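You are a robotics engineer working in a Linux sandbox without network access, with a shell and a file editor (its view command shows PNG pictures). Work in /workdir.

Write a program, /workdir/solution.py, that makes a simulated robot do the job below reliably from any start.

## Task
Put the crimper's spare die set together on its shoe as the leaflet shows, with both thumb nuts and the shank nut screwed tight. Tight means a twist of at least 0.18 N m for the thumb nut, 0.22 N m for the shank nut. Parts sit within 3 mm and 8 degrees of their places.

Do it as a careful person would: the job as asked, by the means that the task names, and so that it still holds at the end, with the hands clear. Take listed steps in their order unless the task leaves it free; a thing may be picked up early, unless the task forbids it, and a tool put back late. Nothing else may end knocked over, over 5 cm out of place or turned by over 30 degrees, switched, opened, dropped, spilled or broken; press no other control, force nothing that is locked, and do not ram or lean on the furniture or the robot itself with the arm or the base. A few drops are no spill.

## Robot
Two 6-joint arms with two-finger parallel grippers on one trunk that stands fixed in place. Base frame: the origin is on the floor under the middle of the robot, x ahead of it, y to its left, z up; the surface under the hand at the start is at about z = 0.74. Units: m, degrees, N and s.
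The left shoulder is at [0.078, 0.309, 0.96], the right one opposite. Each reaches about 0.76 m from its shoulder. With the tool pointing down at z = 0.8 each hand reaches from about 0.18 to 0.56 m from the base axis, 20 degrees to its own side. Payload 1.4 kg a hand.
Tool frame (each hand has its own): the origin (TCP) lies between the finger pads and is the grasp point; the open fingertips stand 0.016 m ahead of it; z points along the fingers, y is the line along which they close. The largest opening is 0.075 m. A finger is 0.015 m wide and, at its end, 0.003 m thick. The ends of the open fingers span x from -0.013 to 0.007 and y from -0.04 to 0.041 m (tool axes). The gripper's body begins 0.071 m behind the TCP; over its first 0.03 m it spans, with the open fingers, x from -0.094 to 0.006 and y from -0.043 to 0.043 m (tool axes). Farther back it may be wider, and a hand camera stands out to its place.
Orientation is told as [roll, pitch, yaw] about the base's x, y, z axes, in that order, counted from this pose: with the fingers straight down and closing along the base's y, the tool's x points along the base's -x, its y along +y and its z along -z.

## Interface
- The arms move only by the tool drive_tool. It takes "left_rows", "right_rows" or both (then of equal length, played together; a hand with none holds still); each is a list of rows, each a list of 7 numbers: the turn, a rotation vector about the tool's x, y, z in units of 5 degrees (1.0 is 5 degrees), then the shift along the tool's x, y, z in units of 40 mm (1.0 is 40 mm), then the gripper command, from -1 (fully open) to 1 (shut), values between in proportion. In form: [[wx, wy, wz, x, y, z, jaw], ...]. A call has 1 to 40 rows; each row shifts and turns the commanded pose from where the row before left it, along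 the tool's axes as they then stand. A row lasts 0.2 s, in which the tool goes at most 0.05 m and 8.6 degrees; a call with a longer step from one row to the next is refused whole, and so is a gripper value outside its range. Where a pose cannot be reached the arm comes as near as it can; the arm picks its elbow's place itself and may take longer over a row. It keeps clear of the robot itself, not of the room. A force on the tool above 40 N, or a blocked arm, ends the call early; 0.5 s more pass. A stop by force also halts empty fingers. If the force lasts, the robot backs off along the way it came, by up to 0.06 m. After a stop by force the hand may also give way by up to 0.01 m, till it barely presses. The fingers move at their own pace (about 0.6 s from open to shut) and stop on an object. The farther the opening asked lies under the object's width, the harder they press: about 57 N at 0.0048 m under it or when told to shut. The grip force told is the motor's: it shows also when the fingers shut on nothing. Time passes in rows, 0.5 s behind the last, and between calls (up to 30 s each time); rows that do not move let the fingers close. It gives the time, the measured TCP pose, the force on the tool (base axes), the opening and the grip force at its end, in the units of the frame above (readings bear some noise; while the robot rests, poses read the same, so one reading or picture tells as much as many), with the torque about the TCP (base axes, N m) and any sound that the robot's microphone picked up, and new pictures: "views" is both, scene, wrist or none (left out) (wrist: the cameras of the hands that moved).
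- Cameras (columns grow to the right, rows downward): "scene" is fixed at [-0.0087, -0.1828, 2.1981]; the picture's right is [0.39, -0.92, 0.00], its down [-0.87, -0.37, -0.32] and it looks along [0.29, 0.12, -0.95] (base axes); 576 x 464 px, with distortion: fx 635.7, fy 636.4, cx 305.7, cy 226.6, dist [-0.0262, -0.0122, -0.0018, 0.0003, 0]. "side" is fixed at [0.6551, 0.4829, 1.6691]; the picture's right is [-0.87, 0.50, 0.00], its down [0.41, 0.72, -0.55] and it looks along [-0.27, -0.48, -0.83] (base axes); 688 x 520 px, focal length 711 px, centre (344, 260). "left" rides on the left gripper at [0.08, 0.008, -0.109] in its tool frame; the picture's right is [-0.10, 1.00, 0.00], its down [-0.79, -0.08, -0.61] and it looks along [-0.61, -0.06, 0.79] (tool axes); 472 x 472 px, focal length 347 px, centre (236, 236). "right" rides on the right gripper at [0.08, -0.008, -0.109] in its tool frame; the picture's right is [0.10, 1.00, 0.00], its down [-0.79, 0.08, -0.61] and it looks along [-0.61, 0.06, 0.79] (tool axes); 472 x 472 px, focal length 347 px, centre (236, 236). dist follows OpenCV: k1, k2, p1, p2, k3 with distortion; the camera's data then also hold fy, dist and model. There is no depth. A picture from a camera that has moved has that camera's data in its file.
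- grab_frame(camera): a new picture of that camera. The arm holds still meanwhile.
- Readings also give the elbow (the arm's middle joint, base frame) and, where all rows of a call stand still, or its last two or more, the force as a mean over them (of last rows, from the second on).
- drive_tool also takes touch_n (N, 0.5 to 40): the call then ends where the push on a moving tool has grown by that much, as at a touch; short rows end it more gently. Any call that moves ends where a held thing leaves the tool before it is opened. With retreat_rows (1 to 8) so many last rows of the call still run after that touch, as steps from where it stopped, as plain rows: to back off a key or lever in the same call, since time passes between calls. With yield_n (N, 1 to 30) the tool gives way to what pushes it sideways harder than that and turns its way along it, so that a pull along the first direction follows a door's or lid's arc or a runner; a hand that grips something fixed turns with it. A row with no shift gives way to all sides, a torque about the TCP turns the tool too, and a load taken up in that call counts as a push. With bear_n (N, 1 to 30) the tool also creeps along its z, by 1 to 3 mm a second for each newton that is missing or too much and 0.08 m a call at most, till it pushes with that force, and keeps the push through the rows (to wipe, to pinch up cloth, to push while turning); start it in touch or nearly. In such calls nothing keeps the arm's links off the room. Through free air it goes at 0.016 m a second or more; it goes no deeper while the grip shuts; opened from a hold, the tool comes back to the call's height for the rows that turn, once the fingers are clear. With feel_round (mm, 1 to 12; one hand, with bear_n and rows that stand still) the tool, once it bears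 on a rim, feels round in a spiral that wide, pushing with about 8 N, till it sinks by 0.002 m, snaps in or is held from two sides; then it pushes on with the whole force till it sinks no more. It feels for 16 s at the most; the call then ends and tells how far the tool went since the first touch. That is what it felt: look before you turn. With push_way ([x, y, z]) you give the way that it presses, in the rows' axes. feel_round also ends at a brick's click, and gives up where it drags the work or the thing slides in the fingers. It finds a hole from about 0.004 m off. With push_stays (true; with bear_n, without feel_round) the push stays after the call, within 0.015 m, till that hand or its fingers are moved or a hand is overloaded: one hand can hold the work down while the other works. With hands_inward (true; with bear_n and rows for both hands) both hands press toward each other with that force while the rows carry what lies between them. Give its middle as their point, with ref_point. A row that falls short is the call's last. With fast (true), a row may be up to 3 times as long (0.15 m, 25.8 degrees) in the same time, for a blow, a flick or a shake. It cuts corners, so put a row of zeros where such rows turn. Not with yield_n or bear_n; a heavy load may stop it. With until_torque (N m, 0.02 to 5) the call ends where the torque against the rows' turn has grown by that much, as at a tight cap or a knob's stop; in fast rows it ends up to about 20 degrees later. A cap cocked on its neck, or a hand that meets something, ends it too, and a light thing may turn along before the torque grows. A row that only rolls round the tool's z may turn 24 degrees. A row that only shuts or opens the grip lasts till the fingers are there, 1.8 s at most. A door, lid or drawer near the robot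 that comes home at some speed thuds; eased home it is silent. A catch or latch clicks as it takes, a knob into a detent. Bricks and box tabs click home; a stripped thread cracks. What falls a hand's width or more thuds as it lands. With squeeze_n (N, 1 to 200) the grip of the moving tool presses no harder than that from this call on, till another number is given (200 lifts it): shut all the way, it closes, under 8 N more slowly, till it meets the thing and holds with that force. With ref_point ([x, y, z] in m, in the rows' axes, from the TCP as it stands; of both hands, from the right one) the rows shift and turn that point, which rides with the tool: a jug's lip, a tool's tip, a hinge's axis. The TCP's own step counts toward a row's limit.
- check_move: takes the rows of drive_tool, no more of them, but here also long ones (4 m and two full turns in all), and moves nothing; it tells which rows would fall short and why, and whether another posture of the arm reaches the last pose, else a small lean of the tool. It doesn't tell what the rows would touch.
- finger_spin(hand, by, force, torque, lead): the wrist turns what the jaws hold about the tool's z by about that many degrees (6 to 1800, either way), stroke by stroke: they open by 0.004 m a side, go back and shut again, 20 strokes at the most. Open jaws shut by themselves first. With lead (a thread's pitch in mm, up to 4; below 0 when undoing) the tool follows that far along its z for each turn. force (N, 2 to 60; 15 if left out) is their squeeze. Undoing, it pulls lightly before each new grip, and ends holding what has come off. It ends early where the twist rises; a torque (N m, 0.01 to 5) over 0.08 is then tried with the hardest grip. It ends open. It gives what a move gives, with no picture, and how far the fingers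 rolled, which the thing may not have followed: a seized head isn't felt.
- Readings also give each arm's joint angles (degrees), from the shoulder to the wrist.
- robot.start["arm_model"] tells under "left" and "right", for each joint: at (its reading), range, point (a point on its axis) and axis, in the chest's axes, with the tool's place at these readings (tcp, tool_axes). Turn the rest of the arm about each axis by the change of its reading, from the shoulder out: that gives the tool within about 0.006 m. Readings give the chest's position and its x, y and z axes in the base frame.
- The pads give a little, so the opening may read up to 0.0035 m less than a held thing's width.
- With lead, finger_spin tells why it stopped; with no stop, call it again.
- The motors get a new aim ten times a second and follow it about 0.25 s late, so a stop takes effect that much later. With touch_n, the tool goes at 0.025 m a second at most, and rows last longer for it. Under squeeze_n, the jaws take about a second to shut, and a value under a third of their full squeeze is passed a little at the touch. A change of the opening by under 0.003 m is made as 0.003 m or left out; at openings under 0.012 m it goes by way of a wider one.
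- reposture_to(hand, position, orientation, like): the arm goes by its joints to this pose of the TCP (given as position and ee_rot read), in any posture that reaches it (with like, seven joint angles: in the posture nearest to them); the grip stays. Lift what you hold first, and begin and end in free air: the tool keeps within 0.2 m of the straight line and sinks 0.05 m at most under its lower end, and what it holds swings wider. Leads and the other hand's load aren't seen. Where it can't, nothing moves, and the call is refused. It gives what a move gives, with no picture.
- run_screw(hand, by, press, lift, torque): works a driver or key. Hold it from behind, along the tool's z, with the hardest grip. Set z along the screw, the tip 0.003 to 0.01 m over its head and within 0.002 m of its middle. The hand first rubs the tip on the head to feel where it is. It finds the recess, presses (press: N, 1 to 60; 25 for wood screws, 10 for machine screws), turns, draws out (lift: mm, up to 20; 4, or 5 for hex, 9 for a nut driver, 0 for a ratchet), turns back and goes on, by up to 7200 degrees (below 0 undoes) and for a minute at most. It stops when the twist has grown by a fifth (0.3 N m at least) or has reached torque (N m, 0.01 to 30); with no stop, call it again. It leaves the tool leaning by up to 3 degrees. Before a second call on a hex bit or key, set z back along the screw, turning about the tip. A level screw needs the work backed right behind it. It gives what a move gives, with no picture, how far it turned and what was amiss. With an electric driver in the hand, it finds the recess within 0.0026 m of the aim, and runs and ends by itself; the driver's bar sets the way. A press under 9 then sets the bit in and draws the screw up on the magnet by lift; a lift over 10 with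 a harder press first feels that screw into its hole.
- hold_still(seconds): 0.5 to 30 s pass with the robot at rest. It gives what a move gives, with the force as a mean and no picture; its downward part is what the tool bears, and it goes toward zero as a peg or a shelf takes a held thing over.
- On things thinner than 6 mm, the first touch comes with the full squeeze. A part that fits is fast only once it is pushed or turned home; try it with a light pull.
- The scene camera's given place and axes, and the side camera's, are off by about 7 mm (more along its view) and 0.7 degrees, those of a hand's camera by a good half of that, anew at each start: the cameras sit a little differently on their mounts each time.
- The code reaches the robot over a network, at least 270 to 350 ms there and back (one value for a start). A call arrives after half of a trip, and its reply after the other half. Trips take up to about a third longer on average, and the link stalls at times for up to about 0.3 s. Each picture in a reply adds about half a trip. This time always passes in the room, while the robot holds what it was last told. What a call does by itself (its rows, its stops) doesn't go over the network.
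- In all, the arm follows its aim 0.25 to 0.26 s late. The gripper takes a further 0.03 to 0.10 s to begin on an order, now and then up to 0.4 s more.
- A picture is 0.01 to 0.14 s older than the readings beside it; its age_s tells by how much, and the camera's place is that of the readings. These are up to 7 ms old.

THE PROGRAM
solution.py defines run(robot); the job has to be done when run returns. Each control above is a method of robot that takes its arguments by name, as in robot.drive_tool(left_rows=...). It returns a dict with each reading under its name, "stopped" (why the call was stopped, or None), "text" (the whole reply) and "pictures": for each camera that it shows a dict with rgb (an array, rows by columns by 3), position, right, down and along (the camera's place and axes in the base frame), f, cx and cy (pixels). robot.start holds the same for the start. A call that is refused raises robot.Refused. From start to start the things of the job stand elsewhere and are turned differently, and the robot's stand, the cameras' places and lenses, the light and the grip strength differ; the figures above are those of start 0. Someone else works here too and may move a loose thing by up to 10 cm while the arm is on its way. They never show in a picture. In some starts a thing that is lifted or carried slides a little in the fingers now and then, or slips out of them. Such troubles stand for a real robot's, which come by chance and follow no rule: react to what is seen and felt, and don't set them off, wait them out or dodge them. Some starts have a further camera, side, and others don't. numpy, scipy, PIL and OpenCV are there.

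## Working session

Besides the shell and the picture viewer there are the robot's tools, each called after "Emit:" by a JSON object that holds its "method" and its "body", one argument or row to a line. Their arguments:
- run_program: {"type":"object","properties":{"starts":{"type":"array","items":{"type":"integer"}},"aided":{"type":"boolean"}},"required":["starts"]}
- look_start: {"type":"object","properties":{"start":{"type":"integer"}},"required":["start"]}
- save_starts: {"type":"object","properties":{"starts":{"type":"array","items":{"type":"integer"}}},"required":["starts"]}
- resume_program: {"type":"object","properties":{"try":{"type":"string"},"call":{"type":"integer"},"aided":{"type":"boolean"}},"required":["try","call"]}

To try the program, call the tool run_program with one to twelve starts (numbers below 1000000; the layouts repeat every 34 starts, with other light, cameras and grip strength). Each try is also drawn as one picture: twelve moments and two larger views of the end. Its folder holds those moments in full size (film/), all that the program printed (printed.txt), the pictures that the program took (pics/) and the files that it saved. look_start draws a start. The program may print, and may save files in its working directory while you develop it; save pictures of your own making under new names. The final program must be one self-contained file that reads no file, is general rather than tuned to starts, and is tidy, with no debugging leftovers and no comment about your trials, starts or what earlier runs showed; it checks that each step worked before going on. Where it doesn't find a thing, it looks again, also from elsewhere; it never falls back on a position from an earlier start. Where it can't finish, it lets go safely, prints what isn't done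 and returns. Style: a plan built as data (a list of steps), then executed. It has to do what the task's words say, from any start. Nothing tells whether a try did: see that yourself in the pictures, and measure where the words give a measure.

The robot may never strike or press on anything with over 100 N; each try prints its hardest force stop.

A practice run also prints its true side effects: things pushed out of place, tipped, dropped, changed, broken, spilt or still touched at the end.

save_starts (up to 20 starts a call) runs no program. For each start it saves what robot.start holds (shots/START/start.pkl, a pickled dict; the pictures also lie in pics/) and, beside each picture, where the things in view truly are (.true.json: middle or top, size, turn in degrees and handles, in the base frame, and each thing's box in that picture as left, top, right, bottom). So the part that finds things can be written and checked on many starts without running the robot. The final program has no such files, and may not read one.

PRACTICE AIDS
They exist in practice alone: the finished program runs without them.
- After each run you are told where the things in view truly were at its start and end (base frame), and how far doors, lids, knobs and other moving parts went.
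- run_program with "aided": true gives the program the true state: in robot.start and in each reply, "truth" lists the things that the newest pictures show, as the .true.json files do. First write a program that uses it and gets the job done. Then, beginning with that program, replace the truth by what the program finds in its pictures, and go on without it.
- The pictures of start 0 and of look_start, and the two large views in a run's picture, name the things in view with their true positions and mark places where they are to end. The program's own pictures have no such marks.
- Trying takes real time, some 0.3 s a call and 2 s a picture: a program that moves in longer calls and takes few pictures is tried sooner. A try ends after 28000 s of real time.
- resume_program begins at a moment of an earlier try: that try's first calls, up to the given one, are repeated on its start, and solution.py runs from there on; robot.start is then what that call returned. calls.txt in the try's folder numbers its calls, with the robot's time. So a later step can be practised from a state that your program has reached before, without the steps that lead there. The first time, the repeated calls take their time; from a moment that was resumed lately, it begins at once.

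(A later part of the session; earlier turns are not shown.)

```bash
cd /workdir && ls && wc -l parts/*.py && cat build.py && ls runs | tail -20
```

```text
build.py
dev
parts
pics
runs
shots
solution.py
src
start0
tmp
   156 parts/10_geometry.py
   210 parts/20_shapes.py
   123 parts/25_kinds.py
   218 parts/30_pictures.py
   132 parts/40_estimate.py
   169 parts/50_arm.py
    86 parts/55_terrain.py
   129 parts/60_world.py
   201 parts/65_finder.py
   174 parts/70_planner.py
    65 parts/75_routes.py
   123 parts/78_scout.py
   195 parts/80_worker.py
   139 parts/85_screwing.py
   123 parts/90_plan.py
  2243 total
"""Joins parts/*.py into solution.py (and core.py for offline tests); an optional dev tail is appended to solution.py only."""
import glob, sys
text = ''.join(open(f).read() for f in sorted(glob.glob('/workdir/parts/*.py')))
open('/workdir/src/core.py', 'w').write(text)
for tail in sys.argv[1:]:
    text += '\n\n' + open(tail).read()
open('/workdir/solution.py', 'w').write(text)
import builtins, symtable
top = symtable.symtable(text, 'solution.py', 'exec')
defined = {s.get_name() for s in top.get_symbols() if s.is_assigned() or s.is_imported() or s.is_namespace()} | set(dir(builtins))
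used = set()
def walk(t):
    for s in t.get_symbols():
        if s.is_global() and s.is_referenced():
            used.add(s.get_name())
            if s.get_name() not in defined and not s.get_name().startswith('__'): print('UNDEFINED', s.get_name(), 'in', t.get_name())
    for c in t.get_children(): walk(c)
walk(top)
if len(sys.argv) == 1 and 'def run(' in text: print('unused:', sorted(defined - used - set(dir(builtins))))
030_start13
031_start0
031_start13
032_start17
032_start26
032_start3
032_start30
032_start8
032_start9
033_start103
033_start104
033_start107
033_start114
033_start116
033_start121
033_start123
033_start127
033_start134
033_start3
034_start1
```

```bash
cd /workdir && cat parts/10_geometry.py parts/20_shapes.py parts/25_kinds.py
```

```text
"""Put the crimper's die set together on its shoe.

The hand cameras measure every part by fitting its edges.  One Kalman filter holds those
measurements together with the errors of the arms' readings.  A planner picks hands and grips
(setting a part down in between where it has to be turned over or passed on), and each step of
PLAN is checked in a picture before the next begins.
"""
import heapq
import itertools
from contextlib import suppress
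from dataclasses import dataclass, field
from functools import cached_property, partial

import cv2
import numpy as np
from scipy.spatial import ConvexHull
from scipy.spatial.transform import Rotation

MM = 0.001
DEG = np.pi / 180
TABLE = 0.74
X, Y, Z = np.eye(3)
CHANCE = np.random.default_rng(0)


class Trouble(Exception):
    """Something did not go as meant; the step may be tried anew."""


class Lost(Trouble):
    """A part is nowhere to be seen, so it is of no use to try again."""


class Blocked(Trouble):
    """A part cannot be taken from where it lies."""


# ------------------------------------------------------------------ geometry

def rotation(vector):
    return cv2.Rodrigues(np.asarray(vector, float))[0]


def pose(R=np.eye(3), p=(0, 0, 0)):
    T = np.eye(4)
    T[:3, :3], T[:3, 3] = R, p
    return T


def turned(axis, degrees):
    return pose(rotation(axis * degrees * DEG))


def shifted(x=0.0, y=0.0, z=0.0):
    return pose(p=(x, y, z))


def invert(T):
    return pose(T[:3, :3].T, -T[:3, :3].T @ T[:3, 3])


def apply(T, points):
    return points @ T[:3, :3].T + T[:3, 3]


def nudge(T, step):
    """T shifted by step[:3] and turned about its own origin by step[3:]."""
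    return pose(rotation(step[3:]) @ T[:3, :3], T[:3, 3] + step[:3])


def gap(A, B):
    """The step that nudges B onto A."""
    return np.r_[A[:3, 3] - B[:3, 3], Rotation.from_matrix(A[:3, :3] @ B[:3, :3].T).as_rotvec()]


def skew(v):
    return np.array([[0, -v[2], v[1]], [v[2], 0, -v[0]], [-v[1], v[0], 0]])


def length(v):
    return float(np.linalg.norm(v))


def spread(mm, degrees):
    """Covariance of a pose from its standard deviations."""
    return np.diag(np.r_[np.broadcast_to(mm, 3) * MM, np.broadcast_to(degrees, 3) * DEG] ** 2)


def twice(R):
    """R acting on both halves of a step."""
    return np.kron(np.eye(2), R)


def recast(covariance, R=np.eye(3), lever=np.zeros(3)):
    """The covariance of a pose in turned axes, and for an origin that lies further out by lever."""
    A = twice(R) @ np.block([[np.eye(3), -skew(lever)], [np.zeros((3, 3)), np.eye(3)]])
    return A @ covariance @ A.T


def raised(T, mm):
    return shifted(z=mm * MM) @ T


# ------------------------------------------------------------------ kinematics

FINGERS_DOWN = np.diag([-1.0, 1.0, -1.0])
ARM_BASE = {"left": np.array([0.06, 0.3, 0.96]), "right": np.array([0.06, -0.3, 0.96])}
SHOULDER, UPPER_ARM, FOREARM, WRIST_LINK, ELBOW_KINK = 0.02, 0.264, 0.25224, 0.074, 13.761 * DEG
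WRIST_TO_TOOL = np.array([0.0442, 0.0, 0.1663])
JOINT_LOW = np.array([-100, -40, 26, -88, -88, -118]) * DEG
JOINT_HIGH = np.array([100, 118, 152, 88, 88, 118]) * DEG


def backed(T, mm):
    """The tool drawn back from a part: upward, but along the faces between its fingers."""
    way = Z - T[2, 1] * T[:3, 1]
    return shifted(*way / length(way) * mm * MM) @ T


def tool_axes(heading, tilt):
    """The tool facing along heading, with its fingers swung forward by tilt (degrees)."""
    return rotation(Z * heading * DEG) @ rotation(-Y * tilt * DEG) @ FINGERS_DOWN


def chain(side, q):
    """The tool's pose, and a point on and the direction of each joint's axis."""
    swing = rotation(Z * q[0])
    slopes = np.cumsum([q[1], q[2] - ELBOW_KINK, q[3] + ELBOW_KINK])
    links = np.c_[np.sin(slopes), np.zeros(3), np.cos(slopes)] * [[UPPER_ARM], [FOREARM], [WRIST_LINK]]
    points = ARM_BASE[side] + np.cumsum([np.zeros(3), X * SHOULDER, *links, np.zeros(3)], axis=0) @ swing.T
    wrist = swing @ rotation(Y * (slopes[2] - np.pi))
    R = wrist @ rotation(X * q[4]) @ FINGERS_DOWN @ rotation(Z * q[5])
    axes = np.array([Z, swing[:, 1], swing[:, 1], swing[:, 1], wrist[:, 0], R[:, 2]])
    return pose(R, points[5] + R @ WRIST_TO_TOOL), points, axes


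def forward(side, q):
    return chain(side, q)[0]


def inverse(side, T):
    """Joint angles that put the tool at T, or None if it is too far."""
    wrist = T[:3, 3] - T[:3, :3] @ WRIST_TO_TOOL - ARM_BASE[side]
    swing = np.arctan2(wrist[1], wrist[0])
    R = rotation(-Z * swing) @ T[:3, :3]
    lean = np.arcsin(np.clip(R[1, 2], -1, 1))
    slope = np.pi + np.arctan2(-R[0, 2], -R[2, 2])
    out = np.hypot(wrist[0], wrist[1]) - SHOULDER - WRIST_LINK * np.sin(slope)
    up = wrist[2] - WRIST_LINK * np.cos(slope)
    cosine = (out ** 2 + up ** 2 - UPPER_ARM ** 2 - FOREARM ** 2) / (2 * UPPER_ARM * FOREARM)
    if abs(cosine) > 1:
        return None
    bend = np.arccos(cosine)
    shoulder = np.arctan2(out, up) - np.arctan2(FOREARM * np.sin(bend), UPPER_ARM + FOREARM * cosine)
    elbow = bend + ELBOW_KINK
    return np.array([swing, shoulder, elbow, slope - shoulder - elbow, lean, np.arctan2(R[1, 0], R[1, 1])])


# ------------------------------------------------------------------ shapes

class Solid:
    """A convex body."""

    def __init__(self, corners):
        self.corners = np.array(corners, float) * MM
        hull = ConvexHull(self.corners)
        self.planes, self.triangles = np.unique(hull.equations.round(7), axis=0), self.corners[hull.simplices]

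    def skin(self, spacing):
        """Points all over the surface, about spacing mm apart."""
        points = []
        for triangle in self.triangles:
            steps = int(np.linalg.norm(triangle - np.roll(triangle, 1, axis=0), axis=1).max() / MM / spacing * 2) + 1
            shares = [(i, j, steps - i - j) for i in range(steps + 1) for j in range(steps + 1 - i)]
            points.append(np.array(shares) @ triangle / steps)
        points = np.vstack(points)
        return np.vstack([self.corners, points[np.unique(np.round(points / MM / spacing), axis=0, return_index=True)[1]]])

    def contains(self, points, depth=0.0):
        return (points @ self.planes[:, :3].T + self.planes[:, 3] < -depth).all(axis=1)

    def crossed(self, eye, points, grown):
        """Which sight lines from eye to points pass through the body."""
        room = grown - self.planes[:, :3] @ eye - self.planes[:, 3]
        rate = (points - eye) @ self.planes[:, :3].T + 1e-12
        reach = room / rate
        enters = np.where(rate < 0, reach, 0).max(axis=1)
        leaves = np.where(rate > 0, reach, 1).min(axis=1)
        return enters < np.minimum(leaves, 1)


class Shape:
    """Edges to look for in pictures, and solids that hide things and are in the way.  Built in mm.

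    Clarity is the share of the edges that can be expected to show, roughness how far the true ones stray from them.
    """

    def __init__(self, spacing, clarity=1.0, roughness=0.0):
        self.spacing, self.clarity, self.roughness = spacing, clarity, roughness
        self.edges, self.flanks, self.solids = [], [], []
        self.samples = np.zeros((0, 10))

    def _edge(self, points, tangents, facing=0.0):
        """An edge that is sunk into the solid shows only from the side that its slope is facing."""
        number = np.full(len(points), len(self.edges))
        self.edges.append(points)
        self.samples = np.vstack([self.samples, np.c_[points * MM, tangents + 0 * points, number, facing + 0 * points]])
        return self

    def line(self, *corners, facing=0.0):
        for a, b in zip(np.array(corners[:-1], float), np.array(corners[1:], float)):
            count = max(2, round(length(b - a) / self.spacing))
            self._edge(a + np.outer((np.arange(count) + 0.5) / count, b - a), (b - a) / length(b - a), facing)
        return self

    def loop(self, corners):
        return self.line(*corners, corners[0])

    def ring(self, radius, z, x=0, y=0, sunk=0):
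        angles = np.linspace(0, 2 * np.pi, max(14, int(2 * np.pi * radius / min(self.spacing, 2))), endpoint=False)
        outward = np.c_[np.cos(angles), np.sin(angles), 0 * angles]
        return self._edge(radius * outward + (x, y, z - sunk), np.cross(Z, outward), sunk * Z - abs(sunk) * outward)

    def hole(self, radius, chamfer, z, x=0, y=0):
        """Both rims of a hole's mouth; the chamfer is negative in a face that looks down."""
        return self.ring(radius + abs(chamfer), z, x, y).ring(radius, z, x, y, chamfer)

    def solid(self, corners):
        self.solids.append(Solid(corners))
        return self

    def block(self, xs, ys, zs):
        return self.solid(list(itertools.product(xs, ys, zs)))

    def box(self, xs, ys, zs):
        corners = [(xs[0], ys[0]), (xs[1], ys[0]), (xs[1], ys[1]), (xs[0], ys[1])]
        for z in zs:
            self.loop([(x, y, z) for x, y in corners])
        for x, y in corners:
            self.line((x, y, zs[0]), (x, y, zs[1]))
        return self.block(xs, ys, zs)

    def round_solid(self, profile, x=0, y=0):
        angles = np.linspace(0, 2 * np.pi, 24, endpoint=False)
        return self.solid([(x + radius * np.cos(a), y + radius * np.sin(a), z) for a in angles for radius, z in profile])

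    def lathe(self, *profile, x=0, y=0):
        """A convex round body, from corners (radius, z) that go from its foot up."""
        for radius, z in profile:
            self.ring(radius, z, x, y)
        for (radius, low), (other, high) in zip(profile, profile[1:]):
            if radius == other:
                heights = np.arange(low + 0.5, high, min(self.spacing, 2))
                self.flanks.append((np.array([x, y]) * MM, radius * MM, heights * MM))
        return self.round_solid(profile, x, y)

    @cached_property
    def corners(self):
        return np.vstack([solid.corners for solid in self.solids])

    @cached_property
    def points(self):
        return self.skin(6)

    def skin(self, spacing):
        return np.vstack([solid.skin(spacing) for solid in self.solids])

    def contains(self, points, depth=0.0):
        return np.any([solid.contains(points, depth) for solid in self.solids], axis=0)

    def hides(self, eye, points, grown):
        hidden = np.zeros(len(points), bool)
        for solid in self.solids:
            hidden |= solid.crossed(eye, points, grown)
        return hidden

    def outline(self, eye):
        """Rows of point, tangent and edge number, for the edges that show from eye."""
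        rows = [self.samples]
        for centre, radius, heights in self.flanks:
            towards = eye[:2] - centre
            half = np.arccos(min(1.0, radius / length(towards)))
            for sign in (-1, 1):
                angle = np.arctan2(towards[1], towards[0]) + sign * half
                x, y = centre + radius * np.array([np.cos(angle), np.sin(angle)])
                rows.append([(x, y, z, 0, 0, 1, len(self.edges) + len(rows), 0, 0, 0) for z in heights])
        rows = np.vstack(rows)
        faced = ((eye - rows[:, :3]) * rows[:, 7:]).sum(axis=1) >= 0
        return rows[faced & ~self.hides(eye, rows[:, :3] + rows[:, 7:] * MM, -0.12 * MM)]


def shoe_shape():
    shape = Shape(3).box((-100, 100), (-46, 46), (0, SHOE_TOP)).hole(4.3, 1, SHOE_TOP, 0, PIN_LINE)
    corners = np.array([(-1, -1, 0), (1, -1, 0), (1, 1, 0), (-1, 1, 0), (-1, -1, 0)])
    shape.line(*(corners * (21.4, 19.4, 0) + (0, DIE_LINE, SHOE_TOP)))
    for ends in np.stack([corners[:-1], corners[1:]], axis=1):
        shape.line(*(ends * (20.4, 18.4, 0) + (0, DIE_LINE, SHOE_TOP - 1)), facing=Z - ends.mean(axis=0))
    for sign in (-1, 1):
        shape.hole(8.15, 1, SHOE_TOP, sign * PILLAR_OFFSET, DIE_LINE)
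        shape.lathe((3, SHOE_TOP), (3, STUD_TOP - 1), (2, STUD_TOP), x=sign * STUD_OFFSET, y=DIE_LINE)
        shape.block((sign * 100, sign * 122), (-11, 11), (0, 11))
    return shape


def block_shape():
    half = [(20, 0), (20, 5.6), (12, 5.6), (12, 23), (3.7, 23), (3.7, 18)]
    profile = half + [(-x, z) for x, z in half[::-1]]
    shape = Shape(1.8).block((-20, 20), (-18, 18), (0, 5.6)).block((-12, 12), (-18, 18), (0, 18))
    for sign in (-1, 1):
        shape.loop([(x, sign * 18, z) for x, z in profile]).block((sign * 3.7, sign * 12), (-18, 18), (0, 23))
    for x, z in profile:
        shape.line((x, -18, z), (x, 18, z))
    return shape


def plate_shape():
    shape = Shape(3).box((-96, 96), (-20, 20), (0, 12)).lathe((10.1, 12), (10.1, 20)).hole(5.3, 0.9, 20)
    return shape.hole(8.5, 0.5, 12, -PILLAR_OFFSET).hole(8.5, 0.5, 12, PILLAR_OFFSET)


def rest_shape():
    shape = Shape(3, 0.9).box((-70, 70), (-12, 12), (0, 6))
    return shape.box((-52, -36), (-28, 28), (0, 14)).box((36, 52), (-28, 28), (0, 14))


def leaflet_shape():
    face = [(-210, 0, 2), (210, 0, 2), (210, 148, 265), (-210, 148, 265)]
    return Shape(6).loop(face).solid(face + [(x, y, 0) for x in (-210, 210) for y in (0, 190)])


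def fingers_shape(width):
    """The fingers in the tool's frame at this opening, as the hand's camera sees them."""
    shape = Shape(2.5).block((-20, 9), (-90, 90), (-100, -55))
    for sign in (-1, 1):
        face = width / MM / 2 + 0.7
        inner = [(x, sign * face, z) for x, z in ((-9.5, 12.3), (-16.8, 6), (-28.5, -12), (-41, -32))]
        outer = [(7, sign * (face + y), z) for y, z in ((1.8, 13.3), (5.8, -10), (14.3, -32))]
        root = [(7, sign * face, -58), (7, sign * (face + 32), -58), (-70, sign * face, -58)]
        shape.line(*inner).line((7, sign * face, 13.3), *outer)
        shape.solid(inner[:3] + outer[:2] + [(7, sign * face, 13.3), (7, sign * face, -12)])
        shape.solid(inner[2:] + outer[1:] + [(7, sign * face, -10)] + root)
    return shape


SHOE_TOP, STUD_TOP, DIE_LINE, PIN_LINE, STUD_OFFSET, PILLAR_OFFSET = 24, 43, 6, -31, 31, 76
SHOE_FACE = Shape(9).block((-97, 97), (-43, 43), (SHOE_TOP - 1, SHOE_TOP))
SHAPES = {
    "shoe": shoe_shape(),
    "leaflet": leaflet_shape(),
    "holder": Shape(4).box((-75, 75), (-65, 65), (0, 28)),
    "board": Shape(4).box((-105, 105), (-75, 75), (0, 8)),
    "rest": rest_shape(),
    "carton": Shape(5).box((-70, 70), (-50, 50), (0, 60)),
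    "die block": block_shape(),
    "clamp": Shape(1.5).box((-18, 18), (-14, 14), (0, 10)).hole(3.3, 0.8, 10).hole(3.3, -0.8, 0),
    "thumb nut": Shape(1.5).lathe((7.5, 0), (7.5, 5)).lathe((11.8, 4.8), (12.5, 5.5), (12.5, 13.3), (11.8, 14))
                           .ring(3.3, 0).ring(3.3, 14),
    "stop pin": Shape(1, 0.95).lathe((2.8, 0), (4, 1.2), (4, 13)).lathe((7, 13), (7, 26), (6.1, 27)),
    "pillar": Shape(2).lathe((6, 0), (8, 2.5), (8, 90.5), (6, 93)),
    "spring": Shape(1.5, roughness=1.5).lathe((12.8, 2), (12.8, 43)).ring(9, 2).ring(9, 43),
    "punch plate": plate_shape(),
    "punch": Shape(1.2, 0.82).lathe((2.8, 0), (2.8, 10)).lathe((2.8, 10), (4.9, 14), (4.9, 37))
                       .lathe((8, 37), (8, 46.2), (7.2, 47)),
    "shank nut": Shape(1.5, 0.86).lathe((15.8, 0), (17, 1.3), (17, 21), (15, 23)).lathe((7.9, 23), (7.9, 42), (7, 43))
                           .ring(12.8, 0),
}


# ------------------------------------------------------------------ kinds of things

@dataclass
class Pinch:
    """A place to take a part, in its frame (mm): the fingers meet at centre, along axis."""
    centre: tuple
    axis: np.ndarray
    width: float
    depths: tuple = (8, 4)
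    cost: float = 0.0
    round: bool = True


@dataclass(eq=False)
class Grip:
    """The tool's pose in a part's frame."""
    T: np.ndarray
    pinch: Pinch
    cost: float


@dataclass(eq=False)
class Kind:
    """A kind of thing.  It may rest upright or turned by one of topples; the first usual of these are common."""
    name: str
    shape: Shape
    colours: tuple
    pinches: tuple = ()
    round: bool = False
    reversible: bool = False
    shiny: bool = False
    weight: float = 0.0
    topples: tuple = ()
    usual: int = 1

    @cached_property
    def middle(self):
        return (self.shape.corners.min(axis=0) + self.shape.corners.max(axis=0)) / 2

    @cached_property
    def radius(self):
        return np.linalg.norm(self.shape.corners - self.middle, axis=1).max()

    @property
    def large(self):
        return self.radius > 0.06

    def grounded(self, R):
        """The pose in which the part, turned by R, touches a level surface with its middle over the origin."""
        T = pose(R) @ shifted(*-self.middle)
        return shifted(z=-apply(T, self.shape.corners)[:, 2].min()) @ T

    @cached_property
    def rests(self):
        """The poses in which the part lies on a level surface; upright first."""
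        return [self.grounded(rotation(axis * angle * DEG)) for axis, angle in ((Y, 0), *self.topples)]

    @cached_property
    def grips(self):
        grips = []
        for pinch, angle, aside in itertools.product(self.pinches, range(0, 360, 5), (0, 4)):
            along = rotation(pinch.axis * angle * DEG) @ (X if pinch.axis[2] else -Z)
            R = np.c_[np.cross(pinch.axis, along), pinch.axis, along]
            for rank, depth in enumerate(pinch.depths):
                T = pose(R, (pinch.centre - R @ (aside, 0, FINGERTIP - depth)) * MM)
                hand = apply(T, hand_at((pinch.width + 1.5) * MM))
                if not self.shape.contains(hand).any():
                    grips.append(Grip(T, pinch, pinch.cost + 0.5 * rank + 0.08 * aside))
        return grips

    def equivalents(self, T):
        """The poses in which the part looks just as it does at T."""
        if not self.round:
            poses = [T, T @ turned(Z, 180)]
        elif abs(T[2, 2]) > 0.95:
            poses = [T @ turned(Z, angle) for angle in range(0, 360, 15)]
        else:
            level = np.arctan2(T[2, 1], T[2, 0]) / DEG
            poses = [T @ turned(Z, level), T @ turned(Z, level + 180)]
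        over = shifted(*2 * self.middle) @ turned(Y, 180)
        return poses + [U @ over for U in poses if self.reversible]

    def miss(self, T, upright):
        """How far the part at T is from an upright pose: aside and above in mm, and turned in degrees."""
        step = min((gap(U, upright) for U in self.equivalents(T)), key=lambda step: length(step[3:]))
        return length(step[:2]) / MM, step[2] / MM, length(step[3:5] if self.round else step[3:]) / DEG


SHOE = Kind("shoe", SHAPES["shoe"], ("grey",))
LEAFLET = Kind("leaflet", SHAPES["leaflet"], ("grey", "wood"))
HOLDER = Kind("holder", SHAPES["holder"], ("wood",))
BOARD = Kind("board", SHAPES["board"], ("wood",))
REST = Kind("rest", SHAPES["rest"], ("wood",))
CARTON = Kind("carton", SHAPES["carton"], ("wood", "yellow", "grey"))
BLOCK = Kind("die block", SHAPES["die block"], ("grey",),
             (Pinch((0, 0, 16), X, 24, (6, 3), 0, False), Pinch((0, 0, 12), Y, 36, (6, 3), 0.3, False)),
             shiny=True, weight=1.8, topples=((X, 90), (Y, 180), (Y, 114)))
CLAMP = Kind("clamp", SHAPES["clamp"], ("grey",),
             (Pinch((0, 0, 7), Y, 28, (3.5, 2), 0, False), Pinch((0, 0, 7), X, 36, (3.5, 2), 0, False),
              Pinch((11, 0, 7), Y, 28, (2.5,), 1.2, False), Pinch((0, 7, 7), X, 36, (2.5,), 1.2, False)),
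             reversible=True, weight=0.75, topples=((X, 90), (Y, 90)))
THUMB_NUT = Kind("thumb nut", SHAPES["thumb nut"], ("yellow", "wood", "grey"), (Pinch((0, 0, 10), Y, 24.6, (4, 2)),),
                 round=True, weight=0.4, topples=((Y, 180), (Y, 90)))
PIN = Kind("stop pin", SHAPES["stop pin"], ("red",), (Pinch((0, 0, 21), Y, 14, (5, 3)),),
           round=True, weight=0.1, topples=((Y, 90), (Y, 77), (Y, 180)), usual=3)
PILLAR = Kind("pillar", SHAPES["pillar"], ("grey",), (Pinch((0, 0, 78), Y, 16, (10, 4)),),
              round=True, reversible=True, shiny=True, weight=1.4, topples=((Y, 90),))
SPRING = Kind("spring", SHAPES["spring"], ("yellow",), (Pinch((0, 0, 33), Y, 26, (10, 6)),),
              round=True, reversible=True, weight=0.4, topples=((Y, 90),))
PLATE = Kind("punch plate", SHAPES["punch plate"], ("blue",),
             (Pinch((0, 0, 8), Y, 40, (4.5, 3), 0, False),
              *(Pinch((0, 0, 18), rotation(Z * angle * DEG) @ X, 20.4, (2.3,), 4.0) for angle in range(-60, 61, 20))),
             weight=3.0, topples=((X, 20), (X, -20)), usual=3)
PUNCH = Kind("punch", SHAPES["punch"], ("grey",), (Pinch((0, 0, 42), Y, 16, (4, 2)),),
             round=True, shiny=True, weight=0.3, topples=((Y, 82), (Y, 180)))
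SHANK_NUT = Kind("shank nut", SHAPES["shank nut"], ("grey",),
                 (Pinch((0, 0, 14), Y, 34, (8, 4)), Pinch((0, 0, 36), Y, 15.8, (7, 4), 0.3),
                  Pinch((0, 0, 21.5), Z, 43, (8, 4), 2.0, False)),
                 round=True, weight=0.9, topples=((Y, 91), (Y, 114), (Y, 180)), usual=3)
FIXTURES = (SHOE, LEAFLET, HOLDER, BOARD, REST, CARTON)
PARTS = (PLATE, SPRING, SPRING, PILLAR, PILLAR, SHANK_NUT, BLOCK, CLAMP, CLAMP, THUMB_NUT, THUMB_NUT, PIN, PUNCH)
```

```bash
cd /workdir && cat parts/30_pictures.py parts/40_estimate.py
```

```text
# ------------------------------------------------------------------ pictures

def halve(image):
    even = image[:image.shape[0] // 2 * 2, :image.shape[1] // 2 * 2].astype(np.float32)
    return cv2.resize(even, None, fx=0.5, fy=0.5, interpolation=cv2.INTER_AREA)


@dataclass
class Match:
    """A shape fitted to a picture: its pose before the camera and what the edges tell about it."""
    T: np.ndarray
    information: np.ndarray = field(default_factory=lambda: np.zeros((6, 6)))
    pull: np.ndarray = field(default_factory=lambda: np.zeros(6))
    support: float = 0.0
    count: int = 0


class Picture:
    """One picture.  All poses here are in its camera's frame."""

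    EDGE_NOISE, EDGE_BIAS = 0.7, 0.3
    TINTS = (("mat", (-0.7, 0.05)), ("grey", (-0.05, 0.06)), ("blue", (-0.45, 0.55)), ("blue", (-0.8, 0.38)),
             ("red", (0.9, 0.0)), ("wood", (0.2, -0.26)), ("yellow", (0.1, -0.62)), ("yellow", (0.3, -1.2)))

    def __init__(self, shot):
        self.rgb = shot["rgb"]
        self.image = cv2.GaussianBlur(self.rgb.astype(np.float32), (0, 0), 0.6)
        self.focal = np.array([shot["f"], shot.get("fy", shot["f"])])
        self.centre = np.array([shot["cx"], shot["cy"]]) - 0.5
        self.distortion = np.array(shot.get("dist", np.zeros(5)), float)
        self.free = np.ones(self.rgb.shape[:2], bool)

    @cached_property
    def halved(self):
        (f, fy), (cx, cy) = self.focal / 2, (self.centre + 0.5) / 2
        picture = Picture(dict(rgb=halve(self.rgb), f=f, fy=fy, cx=cx, cy=cy, dist=self.distortion))
        picture.free = halve(self.free) > 0.9
        return picture

    @cached_property
    def tint(self):
        """How much redder and bluer than green each pixel is, whatever its brightness."""
        level = np.log(cv2.GaussianBlur(self.rgb.astype(np.float32), (0, 0), 0.8) + 6)
        return level[..., ::2] - level[..., 1:2]

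    @cached_property
    def colours(self):
        """A mask for each colour."""
        nearest = np.linalg.norm(self.tint[:, :, None] - np.array([tint for _, tint in self.TINTS]), axis=3).argmin(axis=2)
        names = np.array([name for name, _ in self.TINTS])
        return {name: (names == name)[nearest] for name in set(names)}

    def _distorted(self, flat):
        k1, k2, p1, p2, k3 = self.distortion
        x, y = flat[..., 0], flat[..., 1]
        r = np.minimum(x * x + y * y, 1)
        gain = 1 + r * (k1 + r * (k2 + r * k3))
        return np.stack([x * gain + 2 * p1 * x * y + p2 * (r + 2 * x * x),
                         y * gain + 2 * p2 * x * y + p1 * (r + 2 * y * y)], axis=-1)

    def project(self, points):
        flat = points[..., :2] / np.maximum(points[..., 2:], 0.005)
        return (self._distorted(flat) if self.distortion.any() else flat) * self.focal + self.centre

    def ray(self, pixel):
        flat = (np.asarray(pixel) - self.centre) / self.focal
        return np.r_[2 * flat - self._distorted(flat), 1]

    def shows(self, pixels, border=3):
        rows, columns = self.free.shape
        u, v = np.round(pixels).astype(int).T
        inside = (u >= border) & (u < columns - border) & (v >= border) & (v < rows - border)
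        return inside & self.free[np.clip(v, 0, rows - 1), np.clip(u, 0, columns - 1)]

    def silhouette(self, shape, T, grown=0):
        mask = np.zeros(self.free.shape, np.uint8)
        for solid in shape.solids:
            corners = apply(T, solid.corners)
            if corners[:, 2].max() > 0.02:
                pixels = np.clip(self.project(corners), -4000, 4000)
                cv2.fillConvexPoly(mask, cv2.convexHull(np.round(pixels * 4).astype(np.int32)), 1, shift=2)
        if grown:
            disc = cv2.getStructuringElement(cv2.MORPH_ELLIPSE, (2 * abs(grown) + 1,) * 2)
            mask = cv2.dilate(mask, disc) if grown > 0 else cv2.erode(mask, disc)
        return mask > 0

    def _traced(self, outline, T):
        """Places, pixels and pixel normals of an outline's points, and which of them can be used."""
        points = apply(T, outline[:, :3])
        pixels = self.project(points)
        along = self.project(points + outline[:, 3:6] @ T[:3, :3].T * 1e-4) - pixels
        size = np.linalg.norm(along, axis=1) + 1e-12
        usable = self.shows(pixels) & (points[:, 2] > 0.02) & (size * points[:, 2] > 0.25e-4 * self.focal[0])
        return points, pixels, np.c_[-along[:, 1], along[:, 0]] / size[:, None], usable

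    def visible(self, shape, T, others=()):
        outline = shape.outline(invert(T)[:3, 3])
        outline = outline[self._traced(outline, T)[3]]
        for other, U in others:
            back = invert(U)
            outline = outline[~other.hides(back[:3, 3], apply(back @ T, outline[:, :3]), -0.3 * MM)]
        return outline

    def drawn(self, shape, T):
        """The pixels along a shape's edges."""
        outline, mask = self.visible(shape, T), np.zeros(self.free.shape, np.uint8)
        ends = outline[:, None, :3] + outline[:, None, 3:6] * [[-0.5], [0.5]] * shape.spacing * MM
        cv2.polylines(mask, list(np.round(self.project(apply(T, ends))).astype(np.int32)), False, 1, 3)
        return mask > 0

    def framed(self, shape, T):
        """The share of a shape's outline that is neither outside the picture nor behind the fingers."""
        points = apply(T, shape.outline(invert(T)[:3, 3])[:, :3])
        return np.mean(self.shows(self.project(points)) & (points[:, 2] > 0.02)) if len(points) else 0.0

    def _nearest_edges(self, pixels, normals, blur):
        """Distance along each normal to the likeliest edge, and how clear and how parallel that edge is."""
        offsets = np.arange(-int(2 * blur + 2), int(2 * blur + 2) + 0.1, 0.5)
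        lines = pixels[:, None] + offsets[:, None] * normals[:, None]
        along = 1.2 * np.c_[normals[:, 1], -normals[:, 0]][:, None]
        left, middle, right = (cv2.remap(self.image, (lines + k * along).astype(np.float32), None, cv2.INTER_CUBIC,
                                         borderMode=cv2.BORDER_REPLICATE) for k in (-1, 0, 1))
        profile = (left + middle + right) / 3
        slope = np.linalg.norm(profile[:, 2:] - profile[:, :-2], axis=2)
        before, here, after = slope[:, :-2], slope[:, 1:-1], slope[:, 2:]
        worth = ((here >= before) & (here > after)) * here / (here + 12) * np.exp(-0.5 * (offsets[2:-2] / blur) ** 2)
        best = np.arange(len(pixels)), worth.argmax(axis=1)
        a, b, c = before[best], here[best], after[best]
        fraction = np.clip(0.25 * (a - c) / np.minimum(a - 2 * b + c, -1e-6), -0.25, 0.25)
        grain = 6 + 0.15 * profile[:, 2:-2][best].mean(axis=1)
        askew = 0.5 * ((left - right)[:, 2:-2][best] ** 2).sum(axis=1)
        return offsets[2:-2][best[1]] + fraction, (worth[best] > 0) * b * b / (b * b + grain + askew)

    def fit(self, shape, expected, covariance, others=(), start=None, blurs=(3, 2, 2, 1.2, 1, 1)):
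        """Pull the shape onto the picture's edges, held back by what was expected."""
        T = expected if start is None else start
        stiffness = np.linalg.inv(covariance + spread(0.01, 0.01))
        for turn, blur in enumerate(blurs):
            if turn % 3 == 0:
                outline = self.visible(shape, T, others)
                if len(outline) < 10:
                    return Match(T)
                members = outline[:, 6, None] == np.unique(outline[:, 6])
            points, pixels, normals, usable = self._traced(outline, T)
            offsets, trust = self._nearest_edges(pixels, normals, blur)
            scaled = normals * self.focal
            push = np.c_[scaled, -(scaled * points[:, :2]).sum(axis=1) / points[:, 2]] / points[:, 2:]
            J = np.c_[push, np.cross(points - T[:3, 3], push), offsets]
            back, step = stiffness @ gap(expected, T), np.zeros(6)
            for _ in range(3):
                misses = offsets - J[:, :6] @ step
                weights = trust * usable / (1 + (misses / (0.6 * blur)) ** 2) ** 2 / self.EDGE_NOISE ** 2
                weighted = J * weights[:, None]
                shared = members.T @ weighted
                normal = J.T @ weighted - shared.T @ (shared / (weights @ members + self.EDGE_BIAS ** -2)[:, None])
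                step = np.linalg.solve(normal[:6, :6] + stiffness, normal[:6, 6] + back)
            T = nudge(T, step)
        support = np.mean(trust * np.exp(-0.5 * ((offsets - J[:, :6] @ step) / 0.7) ** 2)) / shape.clarity
        return Match(T, normal[:6, :6], normal[:6, 6] - normal[:6, :6] @ step, support, len(outline))

    @cached_property
    def edge_maps(self):
        """For eight directions, how clearly each pixel lies on an edge across that direction."""
        gx, gy = (cv2.Sobel(self.image, -1, *order) / 8 for order in ((1, 0), (0, 1)))
        xx, xy, yy = (gx * gx).sum(axis=2), (gx * gy).sum(axis=2), (gy * gy).sum(axis=2)
        power = xx + yy + 1e-6
        strength = np.sqrt(power) / (np.sqrt(power) + 6) * self.free
        maps = []
        for angle in np.arange(8) * np.pi / 8:
            c, s = np.cos(angle), np.sin(angle)
            share = (c * c * xx + 2 * c * s * xy + s * s * yy) / power
            maps.append(cv2.GaussianBlur((strength * (share ** 4 - 0.25)).astype(np.float32), (0, 0), 1.3))
        return maps

    def slide(self, shape, T, reach, others=(), reward=None):
        """Slide the shape over the picture by up to reach pixels; gives the best agreement and its pose.

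        Its edges count, and if reward is given, also what that map holds for the pixels it covers.
        """
        outline = self.visible(shape, T, others)
        if len(outline) < 10:
            return 0.0, T
        points, pixels, normals, _ = self._traced(outline, T)
        directions = np.round(np.arctan2(normals[:, 1], normals[:, 0]) * 8 / np.pi) % 8
        marks = list(dict.fromkeys(map(tuple, np.c_[np.round(pixels) - reach, directions].astype(int).tolist())))
        some, size = marks[::1 + len(marks) // 120], 2 * reach + 1
        total = np.zeros((size, size), np.float32)
        for u, v, direction in some:
            patch = self.edge_maps[direction][max(v, 0):v + size, max(u, 0):u + size]
            total[max(-v, 0):, max(-u, 0):][:patch.shape[0], :patch.shape[1]] += patch
        total *= len(marks) ** 0.5 / len(some)
        cover = self.silhouette(shape, T).astype(np.uint8) if reward is not None else None
        if cover is not None and cover.any():
            u, v, width, height = cv2.boundingRect(cover)
            total += cv2.matchTemplate(np.pad(reward, reach)[v:v + height + 2 * reach, u:u + width + 2 * reach],
                                       cover[v:v + height, u:u + width].astype(np.float32), cv2.TM_CCORR)
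        moved = np.array(np.unravel_index(total.argmax(), total.shape))[::-1] - reach
        old = points.mean(axis=0)
        new = old + np.r_[moved / self.focal * old[2], 0]
        return total.max(), pose(rotation(np.cross(old, new) / length(old) / length(new))) @ T

    def locate(self, shape, expected, covariance, others=()):
        """Fit the shape, trying it in many poses first where it is only roughly known."""
        distance = max(expected[2, 3], 0.08)
        reach = 3 * np.sqrt(np.linalg.eigvalsh(covariance[:2, :2])[-1]) * self.focal[0] / distance
        size = np.abs(shape.samples[:, :3]).max() * self.focal[0] / distance
        warp = size * (np.sqrt(np.trace(covariance[3:, 3:])) + np.sqrt(covariance[2, 2]) / distance)
        starts = [expected]
        if reach > 4 or warp > 3:
            steps = CHANCE.multivariate_normal(np.zeros(6), covariance, int(min(40, 2 * warp)))
            steps[:, :2] = steps[:, 2:3] * expected[:2, 3] / distance
            tried = [self.slide(shape, nudge(expected, step), int(min(reach + 2, 100)), others)
                     for step in [np.zeros(6), *steps]]
            starts += [T for _, T in sorted(tried, key=lambda entry: -entry[0])[:3]]
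        matches = [self.fit(shape, expected, covariance, others, start) for start in starts]
        return max(matches, key=lambda match: match.support * match.count ** 0.5)


# ------------------------------------------------------------------ the filter

STATES = 180


class Frame:
    """A pose relative to a parent, whose error is six of the filter's states."""

    size = 6

    def __init__(self):
        self.parent, self.T, self.states = None, np.eye(4), None

    def placed(self):
        """The pose in the base frame, and the twist that each state gives it."""
        above, J = self.parent.placed() if self.parent else (np.eye(4), np.zeros((6, STATES)))
        T, R = above @ self.T, above[:3, :3]
        J[:, self.states] = np.block([[R, skew(T[:3, 3]) @ R], [np.zeros((3, 3)), R]])
        return T, J

    @property
    def pose(self):
        return self.parent.pose @ self.T if self.parent else self.T

    def correct(self, step):
        self.T = nudge(self.T, step)


class Joints:
    """An arm's tool frame.  Each joint's reading is off by an offset, a slope, backlash and a drift."""

    size = 24
    MIDDLE = np.array([0, 30, 90, 50, 0, 0]) * DEG
    OFFSET = np.array([1.5, 1.8, 2.2, 2.8, 2.8, 2.8]) * DEG
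    SLOPE = np.array([0.025, 0.02, 0.02, 0.025, 0.025, 0.006])
    BACKLASH = np.array([0.17, 0.02, 0.0, 0.02, 0.08, 0.1]) * DEG
    DRIFT = np.array([0.12, 0.18, 0.2, 0.3, 0.3, 0.3]) * DEG
    DRIFT_TRAVEL = 60 * DEG
    PRIOR = np.diag(np.r_[OFFSET, SLOPE, np.full(6, 0.08 * DEG), DRIFT] ** 2)

    def __init__(self, side, reading):
        self.side, self.reading, self.heading, self.states = side, reading, np.zeros(6), None
        self.terms = np.array([np.zeros(6), np.zeros(6), self.BACKLASH, np.zeros(6)])

    def _weights(self, q, heading):
        drift = np.exp(-length(q - self.reading) / self.DRIFT_TRAVEL)
        return np.array([np.ones(6), q - self.MIDDLE, -heading, np.full(6, drift)])

    def true(self, reading, heading):
        """The true angles at this reading, with the joints last moved the ways of heading."""
        return reading + (self._weights(reading, heading) * self.terms).sum(axis=0)

    def reading_for(self, q, heading=np.zeros(6)):
        rough = q - self.terms[0] - self.terms[1] * (q - self.MIDDLE)
        return rough + q - self.true(rough, heading)

    @property
    def q(self):
        return self.true(self.reading, self.heading)

    @property
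    def pose(self):
        return forward(self.side, self.q)

    def placed(self):
        T, points, axes = chain(self.side, self.q)
        J = np.zeros((6, STATES))
        J[:, self.states] = (np.tile(np.c_[np.cross(points, axes), axes].T, 4)
                             * self._weights(self.reading, self.heading).ravel())
        return T, J

    def correct(self, step):
        self.terms += step.reshape(4, 6)


class Filter:
    """A Kalman filter over the errors of all frames."""

    def __init__(self):
        self.frames, self.P = [], np.zeros((STATES, STATES))

    def add(self, frame, covariance=0.0):
        first = sum(other.size for other in self.frames)
        frame.states = slice(first, first + frame.size)
        self.P[frame.states, frame.states] = covariance
        self.frames.append(frame)
        return frame

    def attach(self, frame, parent, T, covariance):
        """Start afresh on a frame, at T in its parent's frame."""
        frame.parent, frame.T = parent, T
        self.P[frame.states] = self.P[:, frame.states] = 0
        self.P[frame.states, frame.states] = covariance

    def loosen(self, frame, covariance):
        self.P[frame.states, frame.states] += covariance

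    def moved(self, joints, reading):
        """Take a new reading of an arm; the farther it went, the less is known of its drift."""
        kept = np.exp(-length(reading - joints.reading) / joints.DRIFT_TRAVEL)
        drift = slice(joints.states.stop - 6, joints.states.stop)
        joints.reading = reading
        joints.terms[3] *= kept
        self.P[drift] *= kept
        self.P[:, drift] *= kept
        self.P[drift, drift] += np.diag((1 - kept ** 2) * joints.DRIFT ** 2 + (0.04 * DEG) ** 2)

    @staticmethod
    def _relative(frame, viewer):
        (T, J), (V, K) = frame.placed(), viewer.placed()
        H = J - K
        H[:3] -= skew(T[:3, 3]) @ H[3:]
        return invert(V) @ T, twice(V[:3, :3].T) @ H

    def expect(self, frame, viewer):
        """Where frame should be as seen from viewer, and the covariance of that."""
        T, H = self._relative(frame, viewer)
        return T, H @ self.P @ H.T

    def update(self, frame, camera, match):
        total = np.zeros(STATES)
        for _ in range(3):
            T, H = self._relative(frame, camera)
            gain = self.P @ H.T @ np.linalg.inv(np.eye(6) + match.information @ H @ self.P @ H.T)
            step = gain @ (match.pull + match.information @ (gap(match.T, T) + H @ total)) - total
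            total += step
            for each in self.frames:
                each.correct(step[each.states])
        self.P -= gain @ match.information @ H @ self.P
        self.P = (self.P + self.P.T) / 2
```

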